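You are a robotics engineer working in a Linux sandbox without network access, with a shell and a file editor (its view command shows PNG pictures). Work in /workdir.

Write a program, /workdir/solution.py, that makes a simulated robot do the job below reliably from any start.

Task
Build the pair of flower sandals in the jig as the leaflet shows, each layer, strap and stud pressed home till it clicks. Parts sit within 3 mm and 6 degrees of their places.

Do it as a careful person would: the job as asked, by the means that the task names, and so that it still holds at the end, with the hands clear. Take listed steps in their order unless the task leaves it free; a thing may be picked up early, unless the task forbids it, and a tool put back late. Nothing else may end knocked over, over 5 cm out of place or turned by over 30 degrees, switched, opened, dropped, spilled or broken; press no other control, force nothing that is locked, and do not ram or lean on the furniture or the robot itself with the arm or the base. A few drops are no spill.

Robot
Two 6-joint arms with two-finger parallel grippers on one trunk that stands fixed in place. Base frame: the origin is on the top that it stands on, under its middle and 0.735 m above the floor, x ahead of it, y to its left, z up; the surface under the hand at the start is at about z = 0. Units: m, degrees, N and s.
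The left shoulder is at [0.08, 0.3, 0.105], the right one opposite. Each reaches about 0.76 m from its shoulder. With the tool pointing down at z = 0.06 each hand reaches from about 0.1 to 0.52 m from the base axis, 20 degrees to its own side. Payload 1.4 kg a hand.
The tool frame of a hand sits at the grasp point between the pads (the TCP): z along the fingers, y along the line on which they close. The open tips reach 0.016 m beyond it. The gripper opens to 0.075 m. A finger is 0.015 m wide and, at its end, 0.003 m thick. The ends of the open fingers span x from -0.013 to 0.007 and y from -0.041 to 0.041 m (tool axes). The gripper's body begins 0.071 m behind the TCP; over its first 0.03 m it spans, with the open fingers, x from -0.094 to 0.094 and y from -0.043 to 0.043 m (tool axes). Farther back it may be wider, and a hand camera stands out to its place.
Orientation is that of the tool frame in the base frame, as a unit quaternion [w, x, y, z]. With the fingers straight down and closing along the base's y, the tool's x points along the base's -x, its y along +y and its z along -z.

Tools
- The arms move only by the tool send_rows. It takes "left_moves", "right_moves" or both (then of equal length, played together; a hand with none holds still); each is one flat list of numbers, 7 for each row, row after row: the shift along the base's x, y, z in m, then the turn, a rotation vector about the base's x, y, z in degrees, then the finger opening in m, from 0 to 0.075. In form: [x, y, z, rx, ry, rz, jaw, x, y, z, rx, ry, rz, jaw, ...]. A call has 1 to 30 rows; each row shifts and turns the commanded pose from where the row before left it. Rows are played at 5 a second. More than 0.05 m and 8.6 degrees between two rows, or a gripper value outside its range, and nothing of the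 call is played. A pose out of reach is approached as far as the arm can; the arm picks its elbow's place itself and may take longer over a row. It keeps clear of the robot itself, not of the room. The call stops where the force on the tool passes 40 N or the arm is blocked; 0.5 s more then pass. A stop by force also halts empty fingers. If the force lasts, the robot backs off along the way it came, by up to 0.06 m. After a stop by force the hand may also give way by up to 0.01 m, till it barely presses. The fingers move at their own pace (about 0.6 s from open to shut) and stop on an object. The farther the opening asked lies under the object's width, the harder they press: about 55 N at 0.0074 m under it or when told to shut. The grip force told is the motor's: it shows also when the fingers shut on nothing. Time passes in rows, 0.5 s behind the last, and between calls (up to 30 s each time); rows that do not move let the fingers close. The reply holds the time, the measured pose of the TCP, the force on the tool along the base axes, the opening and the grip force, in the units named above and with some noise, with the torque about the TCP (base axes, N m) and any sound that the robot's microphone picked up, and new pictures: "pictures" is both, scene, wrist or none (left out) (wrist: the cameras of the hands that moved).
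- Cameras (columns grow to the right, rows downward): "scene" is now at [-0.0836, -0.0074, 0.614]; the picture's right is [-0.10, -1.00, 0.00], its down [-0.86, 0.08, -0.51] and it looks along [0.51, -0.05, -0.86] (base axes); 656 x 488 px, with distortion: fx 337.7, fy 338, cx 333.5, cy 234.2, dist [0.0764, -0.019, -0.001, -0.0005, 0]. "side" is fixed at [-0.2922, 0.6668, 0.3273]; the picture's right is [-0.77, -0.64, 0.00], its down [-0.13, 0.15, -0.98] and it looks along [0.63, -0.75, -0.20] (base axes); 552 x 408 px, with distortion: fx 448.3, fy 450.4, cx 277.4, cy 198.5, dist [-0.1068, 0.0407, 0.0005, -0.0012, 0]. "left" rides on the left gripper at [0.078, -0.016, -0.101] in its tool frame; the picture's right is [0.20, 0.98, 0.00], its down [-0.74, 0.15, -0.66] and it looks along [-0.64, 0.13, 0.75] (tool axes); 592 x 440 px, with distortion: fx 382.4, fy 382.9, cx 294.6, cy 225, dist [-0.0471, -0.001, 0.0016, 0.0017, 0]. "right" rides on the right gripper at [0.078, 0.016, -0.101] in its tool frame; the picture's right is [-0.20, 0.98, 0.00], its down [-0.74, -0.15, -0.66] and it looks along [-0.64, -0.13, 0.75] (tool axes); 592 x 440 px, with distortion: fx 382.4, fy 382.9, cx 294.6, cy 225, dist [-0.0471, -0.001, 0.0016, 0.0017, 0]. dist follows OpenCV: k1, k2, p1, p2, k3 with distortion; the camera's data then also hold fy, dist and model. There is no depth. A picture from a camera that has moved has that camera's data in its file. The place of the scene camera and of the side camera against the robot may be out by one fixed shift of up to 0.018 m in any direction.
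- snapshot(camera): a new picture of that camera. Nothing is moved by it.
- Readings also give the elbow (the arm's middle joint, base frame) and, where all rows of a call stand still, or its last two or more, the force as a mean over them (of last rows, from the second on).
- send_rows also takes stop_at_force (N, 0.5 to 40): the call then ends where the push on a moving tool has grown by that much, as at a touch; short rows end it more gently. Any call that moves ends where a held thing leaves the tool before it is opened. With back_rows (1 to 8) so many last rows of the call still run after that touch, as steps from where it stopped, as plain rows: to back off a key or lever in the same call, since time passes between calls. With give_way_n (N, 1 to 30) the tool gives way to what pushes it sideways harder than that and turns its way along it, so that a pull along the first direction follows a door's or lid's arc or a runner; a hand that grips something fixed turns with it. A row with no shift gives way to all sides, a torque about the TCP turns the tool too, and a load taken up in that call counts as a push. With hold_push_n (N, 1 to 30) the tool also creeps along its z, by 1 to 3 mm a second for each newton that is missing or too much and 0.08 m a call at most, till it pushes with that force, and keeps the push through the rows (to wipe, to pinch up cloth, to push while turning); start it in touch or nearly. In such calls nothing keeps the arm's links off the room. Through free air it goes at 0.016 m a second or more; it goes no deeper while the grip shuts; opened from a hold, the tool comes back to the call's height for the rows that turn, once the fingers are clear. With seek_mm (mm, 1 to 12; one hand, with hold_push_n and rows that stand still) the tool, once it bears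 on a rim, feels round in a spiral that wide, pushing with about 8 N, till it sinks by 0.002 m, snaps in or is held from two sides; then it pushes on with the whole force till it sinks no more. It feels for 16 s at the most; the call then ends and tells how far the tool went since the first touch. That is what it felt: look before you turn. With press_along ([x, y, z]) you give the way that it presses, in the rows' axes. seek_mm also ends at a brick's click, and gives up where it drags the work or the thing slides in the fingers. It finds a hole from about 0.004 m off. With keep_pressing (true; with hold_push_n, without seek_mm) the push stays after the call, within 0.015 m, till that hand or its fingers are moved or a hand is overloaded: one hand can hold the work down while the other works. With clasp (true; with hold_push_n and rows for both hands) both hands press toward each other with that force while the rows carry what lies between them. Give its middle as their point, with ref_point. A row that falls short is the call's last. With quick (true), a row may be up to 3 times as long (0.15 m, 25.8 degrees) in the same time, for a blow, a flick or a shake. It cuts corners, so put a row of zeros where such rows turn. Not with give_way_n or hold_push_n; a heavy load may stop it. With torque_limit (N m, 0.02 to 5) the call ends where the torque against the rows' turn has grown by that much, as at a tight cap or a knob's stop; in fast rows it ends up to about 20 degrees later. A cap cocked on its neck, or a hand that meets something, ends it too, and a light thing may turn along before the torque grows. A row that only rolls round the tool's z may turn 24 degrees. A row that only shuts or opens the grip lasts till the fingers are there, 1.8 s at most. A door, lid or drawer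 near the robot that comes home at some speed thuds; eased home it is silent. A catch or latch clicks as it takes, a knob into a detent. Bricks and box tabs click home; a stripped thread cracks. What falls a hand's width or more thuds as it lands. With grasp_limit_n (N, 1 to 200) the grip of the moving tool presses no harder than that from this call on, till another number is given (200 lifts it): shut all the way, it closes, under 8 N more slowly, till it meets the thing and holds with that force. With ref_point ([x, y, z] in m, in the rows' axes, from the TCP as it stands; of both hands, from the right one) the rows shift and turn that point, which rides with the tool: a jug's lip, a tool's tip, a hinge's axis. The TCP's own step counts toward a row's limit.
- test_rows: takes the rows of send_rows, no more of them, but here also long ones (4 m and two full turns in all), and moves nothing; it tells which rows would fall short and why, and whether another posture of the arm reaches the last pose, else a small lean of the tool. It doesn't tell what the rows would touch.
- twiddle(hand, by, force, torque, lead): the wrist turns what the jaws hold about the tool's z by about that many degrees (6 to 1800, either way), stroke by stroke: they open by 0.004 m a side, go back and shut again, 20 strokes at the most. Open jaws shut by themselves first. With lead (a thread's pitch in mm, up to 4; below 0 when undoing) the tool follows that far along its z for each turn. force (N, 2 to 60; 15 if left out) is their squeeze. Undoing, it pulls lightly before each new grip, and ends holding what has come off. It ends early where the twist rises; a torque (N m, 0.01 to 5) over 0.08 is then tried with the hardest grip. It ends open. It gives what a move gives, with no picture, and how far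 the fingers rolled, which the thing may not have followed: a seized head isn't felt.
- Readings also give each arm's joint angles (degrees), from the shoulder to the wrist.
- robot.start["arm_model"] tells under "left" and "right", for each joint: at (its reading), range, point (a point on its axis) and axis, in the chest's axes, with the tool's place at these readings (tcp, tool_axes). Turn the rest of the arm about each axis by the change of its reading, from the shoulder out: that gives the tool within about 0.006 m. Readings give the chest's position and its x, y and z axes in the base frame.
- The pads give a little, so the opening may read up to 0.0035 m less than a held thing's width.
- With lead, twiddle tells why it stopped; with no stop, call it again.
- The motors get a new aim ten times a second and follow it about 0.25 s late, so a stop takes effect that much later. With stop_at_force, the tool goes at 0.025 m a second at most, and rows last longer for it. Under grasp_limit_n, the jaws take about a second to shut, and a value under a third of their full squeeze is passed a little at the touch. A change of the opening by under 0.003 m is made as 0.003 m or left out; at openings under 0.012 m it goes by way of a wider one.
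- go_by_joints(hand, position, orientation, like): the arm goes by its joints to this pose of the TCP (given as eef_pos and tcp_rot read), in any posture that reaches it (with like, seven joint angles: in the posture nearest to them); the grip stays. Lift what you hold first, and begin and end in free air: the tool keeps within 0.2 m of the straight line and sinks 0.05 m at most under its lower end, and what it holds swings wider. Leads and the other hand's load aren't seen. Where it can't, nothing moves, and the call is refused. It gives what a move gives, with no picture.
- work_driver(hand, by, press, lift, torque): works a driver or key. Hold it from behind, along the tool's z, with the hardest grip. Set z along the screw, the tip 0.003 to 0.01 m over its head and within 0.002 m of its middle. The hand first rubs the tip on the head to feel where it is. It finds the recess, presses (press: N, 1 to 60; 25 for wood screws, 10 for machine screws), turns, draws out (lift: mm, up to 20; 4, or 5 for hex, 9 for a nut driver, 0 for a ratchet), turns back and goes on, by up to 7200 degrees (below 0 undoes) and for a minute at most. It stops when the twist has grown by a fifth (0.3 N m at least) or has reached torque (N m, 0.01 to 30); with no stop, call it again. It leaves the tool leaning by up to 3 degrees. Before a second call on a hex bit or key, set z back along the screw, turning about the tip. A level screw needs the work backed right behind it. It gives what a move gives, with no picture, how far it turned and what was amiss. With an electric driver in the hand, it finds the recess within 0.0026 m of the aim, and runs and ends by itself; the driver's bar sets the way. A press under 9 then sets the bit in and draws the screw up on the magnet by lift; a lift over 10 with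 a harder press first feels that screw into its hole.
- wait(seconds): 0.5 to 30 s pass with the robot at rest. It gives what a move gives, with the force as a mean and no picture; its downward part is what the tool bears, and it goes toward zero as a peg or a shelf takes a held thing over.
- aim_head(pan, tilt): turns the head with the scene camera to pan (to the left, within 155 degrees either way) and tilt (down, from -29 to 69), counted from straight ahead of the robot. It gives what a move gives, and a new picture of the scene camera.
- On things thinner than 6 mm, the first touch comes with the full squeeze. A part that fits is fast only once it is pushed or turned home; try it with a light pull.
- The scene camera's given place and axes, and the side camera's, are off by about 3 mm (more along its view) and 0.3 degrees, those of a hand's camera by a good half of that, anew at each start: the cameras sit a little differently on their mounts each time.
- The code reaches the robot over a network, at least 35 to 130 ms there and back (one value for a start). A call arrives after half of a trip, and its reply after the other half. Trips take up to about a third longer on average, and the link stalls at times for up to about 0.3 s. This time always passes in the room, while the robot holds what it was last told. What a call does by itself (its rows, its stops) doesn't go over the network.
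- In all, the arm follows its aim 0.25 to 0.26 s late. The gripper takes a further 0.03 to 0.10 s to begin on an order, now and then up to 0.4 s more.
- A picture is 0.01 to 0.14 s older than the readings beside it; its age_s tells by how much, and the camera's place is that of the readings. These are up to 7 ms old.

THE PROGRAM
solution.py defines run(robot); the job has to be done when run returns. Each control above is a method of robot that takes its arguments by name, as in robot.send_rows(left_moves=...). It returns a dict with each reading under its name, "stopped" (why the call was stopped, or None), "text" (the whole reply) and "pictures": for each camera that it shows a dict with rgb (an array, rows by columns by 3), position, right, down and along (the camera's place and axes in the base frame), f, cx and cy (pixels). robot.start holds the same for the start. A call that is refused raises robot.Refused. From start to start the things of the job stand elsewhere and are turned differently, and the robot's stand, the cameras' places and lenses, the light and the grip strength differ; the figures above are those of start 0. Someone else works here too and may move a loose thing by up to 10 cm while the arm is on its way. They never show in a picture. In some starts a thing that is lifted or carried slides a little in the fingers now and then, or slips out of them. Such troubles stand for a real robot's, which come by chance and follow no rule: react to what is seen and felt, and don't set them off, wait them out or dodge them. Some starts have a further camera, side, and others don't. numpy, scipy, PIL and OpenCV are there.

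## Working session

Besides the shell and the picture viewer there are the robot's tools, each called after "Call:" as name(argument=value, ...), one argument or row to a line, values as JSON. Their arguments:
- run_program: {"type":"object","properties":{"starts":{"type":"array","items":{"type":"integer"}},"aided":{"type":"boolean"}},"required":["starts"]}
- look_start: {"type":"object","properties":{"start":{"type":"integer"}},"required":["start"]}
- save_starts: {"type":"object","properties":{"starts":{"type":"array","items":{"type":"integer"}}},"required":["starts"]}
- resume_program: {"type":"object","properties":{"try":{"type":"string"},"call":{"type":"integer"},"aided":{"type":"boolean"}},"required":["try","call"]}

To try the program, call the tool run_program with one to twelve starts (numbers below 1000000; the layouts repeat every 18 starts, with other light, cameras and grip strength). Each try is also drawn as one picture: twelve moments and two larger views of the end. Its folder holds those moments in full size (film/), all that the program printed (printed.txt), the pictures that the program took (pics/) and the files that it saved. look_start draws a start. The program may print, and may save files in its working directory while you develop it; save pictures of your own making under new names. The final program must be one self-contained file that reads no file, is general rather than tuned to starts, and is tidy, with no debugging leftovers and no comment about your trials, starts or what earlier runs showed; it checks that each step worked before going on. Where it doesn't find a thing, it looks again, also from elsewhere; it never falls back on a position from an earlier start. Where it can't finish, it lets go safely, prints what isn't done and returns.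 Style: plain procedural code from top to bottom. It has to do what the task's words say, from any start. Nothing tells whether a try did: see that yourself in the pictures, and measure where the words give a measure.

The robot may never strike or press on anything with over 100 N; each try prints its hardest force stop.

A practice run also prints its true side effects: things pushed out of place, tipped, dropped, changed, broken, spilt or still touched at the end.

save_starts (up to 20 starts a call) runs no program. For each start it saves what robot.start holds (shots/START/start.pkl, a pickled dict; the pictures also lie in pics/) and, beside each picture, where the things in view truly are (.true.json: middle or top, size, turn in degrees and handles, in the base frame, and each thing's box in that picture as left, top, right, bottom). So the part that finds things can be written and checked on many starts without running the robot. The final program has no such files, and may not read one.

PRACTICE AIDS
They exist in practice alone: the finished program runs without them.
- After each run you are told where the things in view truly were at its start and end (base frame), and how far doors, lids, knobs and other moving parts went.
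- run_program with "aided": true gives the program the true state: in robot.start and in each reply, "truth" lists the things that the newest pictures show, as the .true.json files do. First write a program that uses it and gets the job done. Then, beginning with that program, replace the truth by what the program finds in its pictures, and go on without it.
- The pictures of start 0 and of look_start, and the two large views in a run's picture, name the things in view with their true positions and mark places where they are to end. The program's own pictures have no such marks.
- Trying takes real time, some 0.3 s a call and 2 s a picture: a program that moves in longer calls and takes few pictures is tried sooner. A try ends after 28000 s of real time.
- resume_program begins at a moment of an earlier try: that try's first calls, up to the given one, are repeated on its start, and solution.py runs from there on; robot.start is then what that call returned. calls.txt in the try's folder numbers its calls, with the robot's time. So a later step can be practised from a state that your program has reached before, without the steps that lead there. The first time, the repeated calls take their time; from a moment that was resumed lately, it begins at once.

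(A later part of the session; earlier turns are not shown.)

```bash
cd /workdir/dev; wc -l src/*; cat src/a_base.py src/b_see.py
```

```text
  376 src/a_base.py
  292 src/b_see.py
  182 src/c_move.py
  315 src/d_find.py
  147 src/e_plan.py
  315 src/f_do.py
 1627 total
"""Build the pair of flower sandals in the jig, in the order of the leaflet.

The head camera finds the jig, and views of the jig calibrate both arms. The hand cameras find the
parts by fitting their known shapes to edges in the pictures. Each part is picked up, regrasped on
the table where it has to be turned, lined up with its seat by sight, pressed home and checked.

Lengths are in mm and angles in degrees. Poses are 4 x 4 matrices in the jig's frame: its origin is
on the table under the jig's middle, and the toes point along x.
"""
from functools import lru_cache
from itertools import product

import cv2
import numpy as np
from numpy.linalg import inv, norm
from scipy.interpolate import CubicSpline
from scipy.spatial.transform import Rotation

SIDES = {'left': 1, 'right': -1}

# The leaflet's steps. on, seat: what carries the part, and its place there on the left sandal.
# entry: how far above its seat it begins to engage. turns: how many ways round it fits.
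# width: the opening of the fingers on it. top: its height where it can be pressed.
KINDS = {
    'tread': dict(on='jig', seat=(0, 45.56, 14), entry=8, click=False, turns=1, width=50, top=7.6),
    'midsole': dict(on='tread', seat=(0, 0, 8), entry=6, click=True, turns=1, width=52.6, top=12.4),
    'cushion': dict(on='midsole', seat=(-48, 0.5, 6.8), entry=6, click=False, turns=24, width=23, top=13),
    'footbed': dict(on='midsole', seat=(0, 0, 13), entry=7, click=True, turns=1, width=52, top=7),
    'toe strap': dict(on='footbed', seat=(28, 0.28, 7), entry=6, click=True, turns=1, width=54, top=41.5),
    'instep strap': dict(on='footbed', seat=(-15, 2.88, 7), entry=6, click=True, turns=1, width=37.5, top=40),
    'flower': dict(on='toe strap', seat=(0, 0, 29.7), entry=12, click=False, turns=5, width=29, top=5.6),
    'stud': dict(on='toe strap', seat=(0, 0, 36.2), entry=5.5, click=True, turns=24, width=13, top=12.2),
}
SOLES = ('tread', 'midsole', 'footbed')

# Straps: outer and inner (half span, height), width along the foot, half the distance of the tabs.
STRAPS = {'toe strap': ((27.8, 28.6), (24.7, 25.5), 22.1, 26.2),
          'instep strap': ((19.5, 40.1), (16.35, 37), 20.1, 17.9)}
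TAB, STAGGER, STAND = 6, 4, 12  # a tab's length, its lead along the foot, the height of a footbed's stand

SOLE_OUTLINE = np.array([
    (-75.0, 0.3), (-73.6, -7.8), (-69.0, -14.6), (-62.2, -19.4), (-54.6, -22.4), (-46.5, -24.2),
    (-38.3, -24.9), (-30.0, -24.3), (-21.9, -22.8), (-13.7, -21.5), (-5.5, -22.5), (2.3, -25.1),
    (9.9, -28.3), (17.7, -31.1), (25.8, -32.8), (34.1, -33.1), (42.3, -32.4), (50.5, -31.2),
    (58.5, -29.2), (66.0, -25.8), (72.2, -20.3), (75.4, -12.8), (75.9, -4.6), (73.9, 3.4),
    (69.3, 10.3), (63.3, 16.0), (56.8, 21.0), (49.8, 25.5), (42.5, 29.4), (34.8, 32.3),
    (26.7, 33.8), (18.4, 33.4), (10.3, 32.1), (2.2, 30.2), (-5.9, 28.6), (-14.1, 27.5),
    (-22.4, 27.3), (-30.6, 27.3), (-38.9, 26.7), (-47.1, 25.5), (-55.1, 23.4), (-62.7, 20.2),
    (-69.4, 15.4), (-73.7, 8.4)])
JIG_SIZE = (94.8, 99.5, 14)
JIG_PINS = [(72.8, 60.2), (73.5, 18.3), (-72.1, 65.9), (-70.9, 25.2),
            (75.6, -20.4), (70.5, -62.5), (-72.1, -26.3), (-70.9, -67.0)]

# The bench round the jig, as boxes (x from, x to, y from, y to, height) to keep clear of.
FURNITURE = [(-500, 700, -700, -452, 900), (440, 700, -700, 900, 900), (-62, 40, 408, 480, 20),
             (-62, 95, 414, 480, 90), (150, 232, 380, 560, 20), (-300, 700, 525, 900, 155)]
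LEAFLETS = [(240, -211, 211), (240, 363, 900)]  # x of the foot, y from, y to; they lean back 1 in 2
TABLE = (-320, 400, -450, 450)

# A finger's sections along the tool's z: z, x by the camera, x away from it, y inside, y outside at both.
FINGER = np.array([[-72, 7, -62, 4, 27, 22], [-57.3, 6.9, -60, 3.6, 26.5, 20], [-26.7, 7.4, -42.1, 1.8, 13.3, 8],
                   [-11.7, 6.9, -28.3, 0.8, 7.6, 4], [2.6, 6.8, -15.6, 0, 5.1, 2.5], [15.5, 6.6, -4.2, 0.2, 3, 2]])
TIP = np.array([1.5, 0, 15.5])
BACK = 35  # how far from a grasp the hand comes and goes in a straight line

FOOT, SHOULDER, UPPER, FORE, WRIST, TOOL = (60, 300), (20, 105.2), 264, (-60, 245), 74, (44, 166.3)
JOINT_LOW, JOINT_HIGH = np.array([-140, -88, 2, -88, -88, -118]), np.array([140, 118, 175, 88, 88, 118])
PARKED = np.array([0., -25, 62, 70, 0, 0])

# An arm's errors: six joint offsets, two wrist sags, its foot's shift and lean, the tool's shift and lean.
ERROR_MEAN = np.array([0] * 6 + [0.55] * 2 + [0] * 10)
ERROR_SPREAD = np.array([1.2, 1.2, 1.2, 3, 3, 3, 0.2, 0.2, 15, 15, 4, 0.7, 0.7, 0.7, 0.7, 0.7, 0.2, 0.2])
PLAY = (0.6, 0.6, 0.6, 0.15, 0.15, 0.15)  # what no calibration foretells

S = {}


class Trouble(Exception):
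    """A step did not work out, and has to be planned afresh."""


# ---------------------------------------------------------------- poses

def unit(v):
    return v / np.maximum(norm(v, axis=-1, keepdims=True), 1e-12)


def shift(x=0., y=0., z=0.):
    offset = np.stack(np.broadcast_arrays(x, y, z), -1)
    pose = np.tile(np.eye(4), offset.shape[:-1] + (1, 1))
    pose[..., :3, 3] = offset
    return pose


def turn(axis, degrees):
    a = np.radians(degrees)
    i, j = {'x': (1, 2), 'y': (2, 0), 'z': (0, 1)}[axis]
    pose = np.tile(np.eye(4), np.shape(a) + (1, 1))
    pose[..., i, i] = pose[..., j, j] = np.cos(a)
    pose[..., j, i], pose[..., i, j] = np.sin(a), -np.sin(a)
    return pose


def twist(x):
    """The pose of a shift and a rotation vector."""
    pose = shift(x[..., 0], x[..., 1], x[..., 2])
    rotation = Rotation.from_rotvec(np.radians(x[..., 3:]).reshape(-1, 3)).as_matrix()
    pose[..., :3, :3] = rotation.reshape(pose.shape[:-2] + (3, 3))
    return pose


def untwist(pose):
    vector = Rotation.from_matrix(pose[..., :3, :3].reshape(-1, 3, 3)).as_rotvec()
    return np.concatenate([pose[..., :3, 3], np.degrees(vector).reshape(pose.shape[:-2] + (3,))], -1)


def carry(pose, points):
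    return points @ np.swapaxes(pose[..., :3, :3], -1, -2) + pose[..., None, :3, 3]


def offset(a, b):
    """The shift and the turn that take pose a to pose b, in the axes that both are given in."""
    return np.r_[b[:3, 3] - a[:3, 3], untwist(b @ inv(a))[3:]]


def origin(pose):
    return shift(*pose[:3, 3])


def slid(pose, towards):
    """The pose shifted and turned on the table's plane only, as near as it gets to another."""
    x, y, _, _, _, yaw = offset(pose, towards)
    return shift(x, y) @ origin(pose) @ turn('z', yaw) @ inv(origin(pose)) @ pose


def spread(sigmas):
    return np.diag(np.square(sigmas))


def adjoint(pose):
    """Takes small twists from the pose's own frame to the frame that it is given in."""
    rotation = pose[:3, :3]
    lever = np.radians(np.cross(pose[:3, 3], rotation.T).T)
    return np.block([[rotation, lever], [np.zeros((3, 3)), rotation]])


def reframed(covariance, pose):
    return adjoint(pose) @ covariance @ adjoint(pose).T


DOWN = turn('y', 180)


# ---------------------------------------------------------------- the arms' kinematics

def links(q):
    """Shoulder, elbow, both wrist joints and the tool, seen from the arm's foot."""
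    shoulder = turn('z', q[..., 0]) @ shift(SHOULDER[0], 0, SHOULDER[1]) @ turn('y', q[..., 1])
    elbow = shoulder @ shift(z=UPPER) @ turn('y', q[..., 2])
    wrist = elbow @ shift(FORE[0], 0, FORE[1]) @ turn('y', q[..., 3])
    palm = wrist @ shift(z=WRIST) @ turn('x', q[..., 4])
    return shoulder, elbow, wrist, palm, palm @ turn('z', q[..., 5]) @ shift(TOOL[0], 0, TOOL[1])


def angles(pose):
    """Joint angles for a tool pose seen from the arm's foot, and how far they are from their limits."""
    x, z = pose[..., :3, 0], pose[..., :3, 2]
    palm = pose[..., :3, 3] - TOOL[0] * x - TOOL[1] * z
    pan = np.arctan2(palm[..., 1], palm[..., 0])
    c, s = np.cos(pan), np.sin(pan)
    pitch = np.arctan2(z[..., 0] * c + z[..., 1] * s, z[..., 2]) % (2 * np.pi)
    swing = np.arcsin(np.clip(z[..., 0] * s - z[..., 1] * c, -1, 1))
    unrolled = np.stack([np.cos(pitch) * c, np.cos(pitch) * s, -np.sin(pitch)], -1)
    roll = np.arctan2((x * np.cross(z, unrolled)).sum(-1), (x * unrolled).sum(-1))
    out = np.hypot(palm[..., 0], palm[..., 1]) - WRIST * np.sin(pitch) - SHOULDER[0]
    up = palm[..., 2] - WRIST * np.cos(pitch) - SHOULDER[1]
    length, kink = np.hypot(*FORE), np.arctan2(*FORE)
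    bend = np.arccos(np.clip((out ** 2 + up ** 2 - UPPER ** 2 - length ** 2) / (2 * UPPER * length), -1, 1))
    lift = np.arctan2(out, up) - np.arctan2(length * np.sin(bend), UPPER + length * np.cos(bend))
    q = np.degrees(np.stack([pan, lift, bend - kink, pitch - lift - bend + kink, swing, roll], -1))
    return q, np.minimum(np.minimum(q - JOINT_LOW, JOINT_HIGH - q).min(-1), np.degrees(bend) - 12)


def foot(hand, errors=None):
    e = S['errors'][hand] if errors is None else errors
    nominal = S['base'] @ shift(FOOT[0], FOOT[1] * SIDES[hand])
    return nominal @ shift(e[..., 8], e[..., 9], e[..., 10]) @ turn('x', e[..., 11]) @ turn('y', e[..., 12])


def joint_errors(q, e):
    pitch, swing = np.radians(q[..., 1:4].sum(-1)), np.radians(q[..., 4])
    sag = [e[..., 6] * np.sin(pitch) * (0.74 + 0.76 * np.cos(swing)), e[..., 7] * 0.76 * np.sin(swing) * np.cos(pitch)]
    return e[..., :6] + np.stack(sag, -1) @ np.eye(6)[3:5]


def tool_error(e):
    return shift(e[..., 13], e[..., 14], e[..., 15]) @ turn('x', e[..., 16]) @ turn('y', e[..., 17])


def tool_at(hand, q, errors=None):
    """Where the tool truly is when the joints read q."""
    e = S['errors'][hand] if errors is None else errors
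    return foot(hand, e) @ links(q + joint_errors(q, e))[-1] @ tool_error(e)


def joints_for(hand, pose):
    """The joint readings at which the tool truly has this pose, and their margin."""
    e = S['errors'][hand]
    true, margin = angles(inv(foot(hand)) @ pose @ inv(tool_error(e)))
    q = true - joint_errors(true - e[:6], e)
    return q, np.minimum(margin + 3, np.minimum(q - JOINT_LOW, JOINT_HIGH - q).min(-1))


def joints(hand):
    w, x, y, z = S['now'][hand + '_tcp_rot']
    pose = shift(*np.multiply(S['now'][hand + '_eef_pos'], 1000) - (FOOT[0], FOOT[1] * SIDES[hand], 0))
    pose[:3, :3] = Rotation.from_quat([x, y, z, w]).as_matrix()
    return angles(pose)[0]


def tool(hand):
    return tool_at(hand, joints(hand))


def gape(hand):
    return 1000 * S['now'][hand + '_grip_width']


def other(hand):
    return 'right' if hand == 'left' else 'left'


# ---------------------------------------------------------------- the shapes of things

def circle(radius, centre=(0, 0), count=32):
    a = np.arange(count) * 2 * np.pi / count
    return np.c_[np.cos(a), np.sin(a)] * radius + centre


def polygon(corners, counts):
    corners = np.array(corners, float)
    return np.vstack([np.linspace(a, b, n, endpoint=False)
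                      for a, b, n in zip(corners, np.roll(corners, -1, 0), counts)])


def rectangle(centre, half_x, half_y, counts):
    return polygon([(-half_x, -half_y), (half_x, -half_y), (half_x, half_y), (-half_x, half_y)], counts * 2) + centre


def loop_normals(loop):
    along = unit(np.roll(loop, -1, 0) - np.roll(loop, 1, 0))
    return np.c_[along[:, 1], -along[:, 0]]


def sole_outline(side, grown=0.):
    count = len(SOLE_OUTLINE)
    spline = CubicSpline(np.arange(count + 1), np.vstack([SOLE_OUTLINE, SOLE_OUTLINE[:1]]), bc_type='periodic')
    loop = spline(np.arange(120) * count / 120)
    return ((loop + grown * loop_normals(loop)) * (1, side))[::side]


def loft(rings, upright=1, hole=False, frame=np.eye(4)):
    """Samples of the edges of a body through (loop, z) rings: a point, its direction, both faces' normals."""
    a = carry(frame, np.array([np.c_[loop, np.full(len(loop), z)] for loop, z in rings]))
    b = np.roll(a, -1, 1)
    walls = unit(np.cross(b[:-1] + b[1:] - a[:-1] - a[1:], a[1:] + b[1:] - a[:-1] - b[:-1])) * (-1 if hole else 1)
    cap = np.broadcast_to(unit(np.cross(frame[:3, 0], frame[:3, 1])), a[:1].shape)
    faces = np.concatenate([-cap, walls, cap])
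    edges = [np.stack([(a + b) / 2, unit(b - a), faces[:-1], faces[1:]], 2)]
    for s in (np.arange(upright) + 0.5) / upright:
        rise = a[1:] - a[:-1]
        edges.append(np.stack([a[:-1] + s * rise, unit(rise), np.roll(walls, 1, 1), walls], 2))
    return np.concatenate(edges).reshape(-1, 4, 3)


def prism(loop, low, high, **how):
    return loft([(loop, low), (loop, high)], **how)


def lathe(profile, centre=(0, 0), count=16, **how):
    return loft([(circle(radius, centre, count), z) for radius, z in profile], **how)


def solid(loops, low, high, frame=np.eye(4)):
    """A prism that hides things, as a mask with four cells to the mm."""
    corner = loops[0].min(0) - 0.5
    mask = np.zeros((4 * (loops[0].max(0) - corner) + 3).astype(int)[::-1], np.uint8)
    cv2.fillPoly(mask, [np.round(64 * (loop - corner)).astype(np.int32) for loop in loops], 1, shift=4)
    return dict(mask=cv2.erode(mask, np.ones((3, 3))), frame=frame, low=np.r_[corner, low + 0.15],
                high=np.r_[corner + (np.array(mask.shape[::-1]) - 1) / 4, high - 0.15])


def jig_shape():
    half_x, half_y, top = JIG_SIZE
    plate = rectangle((0, 0), half_x, half_y, [20, 20])
    edges = [prism(plate, 0, top)]
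    edges += [lathe([(4.5, top), (4.5, top + 5.6), (2, top + 9)], pin, 12) for pin in JIG_PINS]
    edges += [lathe([(4, top), (4, top + 1.5)], (85.3 * i, 90.3 * j), 12) for i in (1, -1) for j in (1, -1)]
    for side in SIDES.values():
        line = sole_outline(side, -0.67) + (0, KINDS['tread']['seat'][1] * side)
        printed = prism(line, top, top + 1)[:len(line)]
        printed[:, 2:] = 0
        edges.append(printed)
    return edges, solid([plate], 0, top)


def sole_shape(kind, side):
    top = KINDS[kind]['top']
    outline = sole_outline(side, {'tread': -0.35, 'midsole': 0, 'footbed': 0.15}[kind])
    edges, holes = [prism(outline, 0, top)], []
    if kind == 'tread':
        edges += [lathe([(3, top), (2.9, 12.7)], peg, 12) for peg in ((47, 0), (-21, 1.4 * side))]
    if kind == 'midsole':
        holes = [circle(13.35, (-48, 0.6 * side))]
        edges += [prism(holes[0], 6.7, top, hole=True), lathe([(3, top), (2.9, 15.2)], (52, -0.6 * side), 12)]
    if kind == 'footbed':
        holes = [circle(13.1, (-48, 0.45 * side))]
        for strap, (_, _, _, half) in STRAPS.items():
            x, y, _ = KINDS[strap]['seat']
            holes += [rectangle((x - STAGGER * k, (y + half * k) * side), 8, 1.9, [6, 1]) for k in (1, -1)]
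        edges += [prism(hole, 0, top, hole=True)[len(hole):2 * len(hole)] for hole in holes]
    return edges, solid([outline] + holes, 0, top)


def strap_shape(kind, side):
    """An arch over its two tabs, wound so that the inner tab is nearer to the toes."""
    outer, inner, width, half = STRAPS[kind]
    a = np.linspace(0, np.pi, 29)
    arc = np.c_[np.cos(a), np.sin(a)]
    arch = np.vstack([arc * outer, arc[::-1] * inner])
< truncated lines 339-378 >
...[edges[:, 0], face]))


def skin(thing):
    return carry(thing['pose'], shape(thing['kind'], thing['side'])['skin'])


# ---------------------------------------------------------------- fitting shapes to pictures

def camera_pose(picture):
    pose = shift(*np.multiply(picture['position'], 1000))
    u, _, v = np.linalg.svd(np.c_[picture['right'], picture['down'], picture['along']])
    pose[:3, :3] = u @ v
    return pose


def as_view(picture, pose):
    """The picture without distortion. 'free' holds each pixel's distance from where nothing can be seen."""
    f, cx, cy = picture['f'], picture['cx'], picture['cy']
    lens = np.array([[f, 0, cx], [0, picture.get('fy', f), cy], [0, 0, 1]])
    ideal = np.array([[f, 0, cx], [0, f, cy], [0, 0, 1]])
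    height, width = picture['rgb'].shape[:2]
    u, v = cv2.initUndistortRectifyMap(lens, np.array(picture.get('dist', [0] * 5), float), None, ideal,
                                       (width, height), cv2.CV_32FC1)
    rgb = cv2.remap(picture['rgb'].astype(np.float32), u, v, cv2.INTER_CUBIC, borderMode=cv2.BORDER_REPLICATE)
    inside = (u > 0) & (u < width - 1) & (v > 0) & (v < height - 1)
    return dict(rgb=cv2.GaussianBlur(unstitched(rgb.clip(0, 255)), (0, 0), 0.6), f=f, centre=np.array([cx, cy]),
                pose=pose, free=free_map(inside), fields={})


def unstitched(rgb):
    """The picture without the straps' light stitches, which would be taken for their edges."""
    disc = cv2.getStructuringElement(cv2.MORPH_ELLIPSE, (9, 9))
    red = cv2.morphologyEx((rgb[..., 0] + 6 > 2.2 * (rgb[..., 1] + 6)).astype(np.uint8), cv2.MORPH_CLOSE, disc)
    return np.where(red[..., None], cv2.morphologyEx(rgb, cv2.MORPH_OPEN, disc), rgb)


def free_map(mask):
    return cv2.distanceTransform(np.pad(mask[1:-1, 1:-1], 1).astype(np.uint8), cv2.DIST_L2, 3)


def project(view, points):
    """Pixels of points that are given in the camera's frame."""
    return view['f'] * points[..., :2] / np.maximum(points[..., 2:], 1) + view['centre']


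def pixels(view, points):
    return project(view, carry(inv(view['pose']), points))


def sample(image, uv):
    column = np.clip(uv[..., 0] + 0.5, 0, image.shape[1] - 1).astype(int)
    return image[np.clip(uv[..., 1] + 0.5, 0, image.shape[0] - 1).astype(int), column]


def hand_view(hand, picture):
    """A view from a hand's camera, with the gripper masked out."""
    mount = S['mount'][hand]
    view = as_view(picture, tool(hand) @ mount)
    mask = (view['free'] > 0).astype(np.uint8)
    mask[365:] = 0
    for side in SIDES.values():
        rings = [np.c_[loop, np.full(4, z)] for loop, z in finger_rings(side, gape(hand))]
        for pair in zip(rings, rings[1:]):
            corners = np.round(project(view, carry(inv(mount), np.vstack(pair)))).astype(np.int32)
            cv2.fillConvexPoly(mask, cv2.convexHull(corners), 0)
    return dict(view, free=free_map(mask), hand=hand, q=joints(hand))


def tone(view):
    """Log brightness and, weighted up as shadows hardly change it, log colour."""
    mix = np.array([np.ones(3) / 6, np.array([1, -1, 0]) * 1.41, np.array([1, 1, -2]) * 0.82], np.float32)
    return np.log(view['rgb'] + 12) @ mix.T


def edge_field(image, floor):
    """Edges as vectors at twice their normal's angle, of length near 1 where they are clear."""
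    gx, gy = cv2.Sobel(image, -1, 1, 0) / 8, cv2.Sobel(image, -1, 0, 1) / 8
    xx, yy, xy = (gx * gx).sum(2), (gy * gy).sum(2), (gx * gy).sum(2)
    return np.dstack([xx - yy, 2 * xy]) / (xx + yy + floor ** 2)[..., None]


def field(view, blur):
    fields = view['fields']
    if blur not in fields:
        fields[blur] = (cv2.GaussianBlur(field(view, 0), (0, 0), blur) if blur else
                        edge_field(tone(view), 0.02) * (view['free'] > 3)[..., None])
    return fields[blur]


def doubled(normals):
    x, y = normals[..., 0], normals[..., 1]
    return np.stack([x * x - y * y, 2 * x * y], -1)


def hidden(points, eye, things):
    """Which points some thing hides from the eye."""
    out = np.zeros(len(points), bool)
    for thing in things:
        body = shape(thing['kind'], thing['side'])['solid']
        if body is None:
            continue
        local = inv(thing['pose'] @ body['frame'])
        start = carry(local, points)
        ray = carry(local, eye[None]) - start + 1e-9
        a, b = (body['low'] - start) / ray, (body['high'] - start) / ray
        enter = np.maximum(np.minimum(a, b).max(1), 0.5 / norm(ray, axis=1))
        leave = np.minimum(np.maximum(a, b).min(1), 1)
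        k = np.flatnonzero((leave > enter) & ~out)
        steps = enter[k, None] + (leave - enter)[k, None] * np.linspace(0, 1, 24)
        cells = 4 * (start[k, None, :2] + ray[k, None, :2] * steps[..., None] - body['low'][:2])
        out[k] = sample(body['mask'], cells).any(1)
    return out


def visible_edges(view, things, others, margin):
    """Points of the things' outlines, creases and printed lines in the view.

    Gives them with their normals in the picture (outward on outlines), and which are outline or print.
    """
    eye, found = view['pose'][:3, 3], []
    for thing in things:
        edges = shape(thing['kind'], thing['side'])['edges']
        facing = np.einsum('nk,njk->nj', carry(inv(thing['pose']), eye[None]) - edges[:, 0], edges[:, 2:]) > 0
        outline, printed = facing[:, 0] != facing[:, 1], ~edges[:, 2].any(1)
        crease = facing.all(1) & ((edges[:, 2] * edges[:, 3]).sum(1) < 0.6) & (thing['kind'] != 'finger')
        keep = outline | crease | printed
        edges = edges[keep] @ thing['pose'][:3, :3].T
        found.append(np.c_[edges[:, 0] + thing['pose'][:3, 3], edges[:, 1], edges[:, 2] + edges[:, 3],
                           outline[keep], printed[keep]])
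    found = np.vstack(found)
    if margin is not None:
        found = found[sample(view['free'], pixels(view, found[:, :3])) > margin]
    found = found[~hidden(found[:, :3], eye, [*things, *others])]
    points = found[:, :3]
    uv = pixels(view, points)
    normals = unit(pixels(view, points + 0.1 * found[:, 3:6]) - uv)[:, ::-1] * (1, -1)
    normals[((pixels(view, points + 0.1 * found[:, 6:9]) - uv) * normals).sum(1) < 0] *= -1
    return points, normals, found[:, 9] > 0, found[:, 10] > 0


def find_edges(view, uv, normals, printed, reach):
    """How far along its normal the picture's edge (or dark line) lies from each point, and its strength."""
    steps = np.arange(-reach - 1, reach + 1.01, 0.5)
    across = normals[:, ::-1] * (-1, 1)
    profile = 0
    for aside in (-1.2, 0, 1.2):
        grid = ((uv + aside * across)[:, None] + normals[:, None] * steps[:, None]).astype(np.float32)
        profile = profile + cv2.remap(view['rgb'], grid, None, cv2.INTER_LINEAR, borderMode=cv2.BORDER_REPLICATE) / 3
    steps, before, after = steps[2:-2], profile[:, :-4], profile[:, 4:]
    ratio = np.log(after + 12) - np.log(before + 12)
    strength = np.hypot(0.5 * ratio.mean(2), 2 * norm(ratio - ratio.mean(2, keepdims=True), axis=2))
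    slope = norm(after - before, axis=2)
    grey = np.pad(profile[printed].mean(2), ((0, 0), (3, 3)), 'edge')
    left, middle, right = grey[:, :-10], grey[:, 5:-5], grey[:, 10:]
    slope[printed] = (left + right) / 2 - middle
    strength[printed] = np.maximum(np.minimum(left, right) - middle, 0) / (middle + 12)
    strength[:, [0, -1]] = 0
    strength[:, 1:-1] *= (slope[:, 1:-1] >= slope[:, :-2]) & (slope[:, 1:-1] > slope[:, 2:])
    i = np.arange(len(uv))
    j = np.clip((np.sqrt(strength) * np.exp(-0.5 * (steps / (0.8 * reach)) ** 2)).argmax(1), 1, len(steps) - 2)
    a, b, c = slope[i, j - 1], slope[i, j], slope[i, j + 1]
    return steps[j] + 0.5 * np.clip(0.5 * (a - c) / np.minimum(a - 2 * b + c, -1e-6), -1, 1), strength[i, j]


def moved(things, motion):
    return [dict(thing, pose=motion @ thing['pose']) for thing in things]


def rough_fit(views, things, pivot, covariance, others=(), count=400, finest=1):
    """A random search for the twist about the pivot that lays the things' edges on the pictures' edges."""
    root, rng = np.linalg.cholesky(covariance + 1e-8 * np.eye(6)), np.random.default_rng(0)
    sets, reach = [], 0
    for view in views:
        points, normals, _, _ = visible_edges(view, things, others, None)
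        near = np.flatnonzero(np.abs(pixels(view, points) - view['centre']).max(1) < 340)
        near = near[::1 + len(near) * len(views) // 260]
        if len(near):
            camera, points = inv(view['pose']) @ pivot, carry(inv(pivot), points[near])
            sets.append((view, camera, points, doubled(normals[near])))
            sway = project(view, carry(camera @ twist(root.T), points)) - project(view, carry(camera, points))
            reach = max(reach, np.sqrt(np.median((sway ** 2).sum((0, 2))) / 2))
    best, score, scale = np.zeros((1, 6)), 0, 1.1
    for blur in [b for b in (9, 9, 5, 5, 3, 3, 2, 1) if finest <= b < 0.6 * reach or b == finest] if sets else ():
        tried = np.vstack([best, best[rng.integers(len(best), size=count)] + scale * rng.normal(size=(count, 6))])
        motions = twist(tried @ root.T)
        scores = sum((sample(field(view, blur), project(view, carry(camera @ motions, points))) * wanted).sum((1, 2))
                     for view, camera, points, wanted in sets) / sum(len(s[2]) for s in sets)
        scores *= np.exp(-0.01 * (tried ** 2).sum(1))
        best, score = tried[np.argsort(-scores)[:count // 25]], scores.max()
        scale = min(0.6 * scale, 0.8 * blur / reach)
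    return root @ best[0], score


def fit(views, things, pivot, covariance, others=(), count=400):
    """Fit the things, as one body, to the views; the covariance is that of their twist about the pivot.

    Gives the twist, the motion that it means, what the pictures alone tell of it (an information
    matrix), the share of the edges that were found, and the number of edge points in sight.
    """
    x = rough_fit(views, things, pivot, covariance, others, count)[0]
    prior = inv(covariance + 1e-8 * np.eye(6))
    quality, told, seen = 0, np.zeros((6, 6)), 0
    for reach in (3, 2.5, 2, 1.5, 1.5):
        placed, rows = moved(things, pivot @ twist(x) @ inv(pivot)), []
        for view in views:
            points, normals, outline, printed = visible_edges(view, placed, others, 4)
            if len(points):
                uv = pixels(view, points)
                pull = np.stack([((pixels(view, points + 0.01 * axis) - uv) * normals).sum(1) / 0.01
                                 for axis in pivot[:3, :3].T], 1)
                lever = np.radians(np.cross(carry(inv(pivot), points) - x[:3], pull))
                clear = (sample(field(view, 0.7), uv) * doubled(normals)).sum(1)
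                rows.append(np.c_[pull, lever, outline, np.c_[find_edges(view, uv, normals, printed, reach)], clear])
        seen = sum(map(len, rows))
        if seen < 12:
            return dict(twist=0 * x, motion=np.eye(4), told=0 * told, quality=0, seen=seen)
        rows = np.vstack(rows)
        slopes, (miss, strength, clear) = rows[:, :7], rows[:, 7:].T
        weight = np.clip(strength / 0.15, 0, 1) * (strength > 0.04) / (1 + (miss / (0.3 * reach)) ** 2) ** 2
        weight *= min(1, 80 / (weight.sum() + 1e-9)) / 0.45 ** 2
        normal, pulled = slopes.T @ (slopes * weight[:, None]), slopes.T @ (weight * miss)
        # Blur makes all outlines look a little wider or narrower: that is solved for too, and dropped.
        coupling = normal[:6, 6] / (normal[6, 6] + 1 / 0.3 ** 2)
        told = normal[:6, :6] - np.outer(coupling, normal[6, :6])
        x = x + np.linalg.solve(told + prior, pulled[:6] - coupling * pulled[6] - prior @ x)
        quality = np.mean((np.abs(miss) < 1) & (strength > 0.04) & (clear > 0.1))
    return dict(twist=x, motion=pivot @ twist(x) @ inv(pivot), told=told, quality=quality, seen=seen)


# ---------------------------------------------------------------- calibration

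def nominal_mount(hand):
    side = SIDES[hand]
    return camera_pose(dict(position=(0.078, -0.016 * side, -0.101), right=(0.2028 * side, 0.9792, 0),
                            down=(-0.7387, 0.153 * side, -0.6565), along=(-0.6428, 0.1331 * side, 0.7544)))


def find_mount(hand, pictures):
    """The camera's true place on the gripper, from how the open fingers look."""
    mount = nominal_mount(hand)
    views = [as_view(picture, mount) for picture in pictures]
    for view in views:
        view['free'][320:] = 0
    fingers = [dict(kind='finger', side=side, pose=np.eye(4)) for side in SIDES.values()]
    found = fit(views, fingers, mount, spread((1.8, 1.8, 1.8, 0.1, 0.1, 0.1)), count=1000)
    return inv(found['motion']) @ mount


def error_slopes(hand, q):
    """How the tool's pose, in its own frame, changes with each of the arm's errors."""
    varied = tool_at(hand, q, S['errors'][hand] + 0.01 * np.eye(len(ERROR_MEAN)))
    return untwist(inv(tool_at(hand, q)) @ varied).T / 0.01


def doubt(hand, q):
    """The covariance of the tool's true pose about its reckoned one, in its own frame."""
    slopes = error_slopes(hand, q)
    return slopes @ S['error covariance'][hand] @ slopes.T + spread(PLAY)


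def learn(view, found, pivot, covariance, looseness):
    """Refine an arm's errors by a fit of things whose own pose is uncertain by the looseness."""
    hand, q = view['hand'], view['q']
    reckoned = view['pose'] @ inv(S['mount'][hand])
    to_pivot = adjoint(inv(pivot) @ reckoned)
    fade = inv(np.eye(6) + found['told'] @ (looseness + to_pivot @ spread(PLAY) @ to_pivot.T))
    pull = (found['told'] + inv(covariance + 1e-8 * np.eye(6))) @ found['twist']
    S['lessons'][hand].append((q, reckoned, pivot, fade @ found['told'], fade @ pull))
    for _ in range(2):
        normal = inv(spread(ERROR_SPREAD))
        pulled = normal @ (ERROR_MEAN - S['errors'][hand])
        for q, reckoned, pivot, told, pull in S['lessons'][hand]:
            true = tool_at(hand, q)
            seeming = untwist(inv(pivot) @ reckoned @ inv(true) @ pivot)
            slopes = -adjoint(inv(pivot) @ true) @ error_slopes(hand, q)
            normal = normal + slopes.T @ told @ slopes
            pulled = pulled + slopes.T @ (pull - told @ seeming)
        S['errors'][hand] = S['errors'][hand] + np.linalg.solve(normal, pulled)
    S['error covariance'][hand] = inv(normal)


def landmarks():
    return [S['jig']] + [part for part in S['parts'] if part['home']]


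def anchor(view, others=(), teach=True, count=400):
    """Correct a hand view's pose by the jig and what is built on it. Tells whether that worked."""
    hand, pivot = view['hand'], view['pose']
    covariance = 2 * reframed(doubt(hand, view['q']), inv(S['mount'][hand]))
    found = fit([view], landmarks(), pivot, covariance, others, count)
    if found['quality'] < 0.4 or found['seen'] < 60:
        return False
    if teach:
        learn(view, found, pivot, covariance, np.zeros((6, 6)))
    view['pose'] = inv(found['motion']) @ view['pose']
    return True
```

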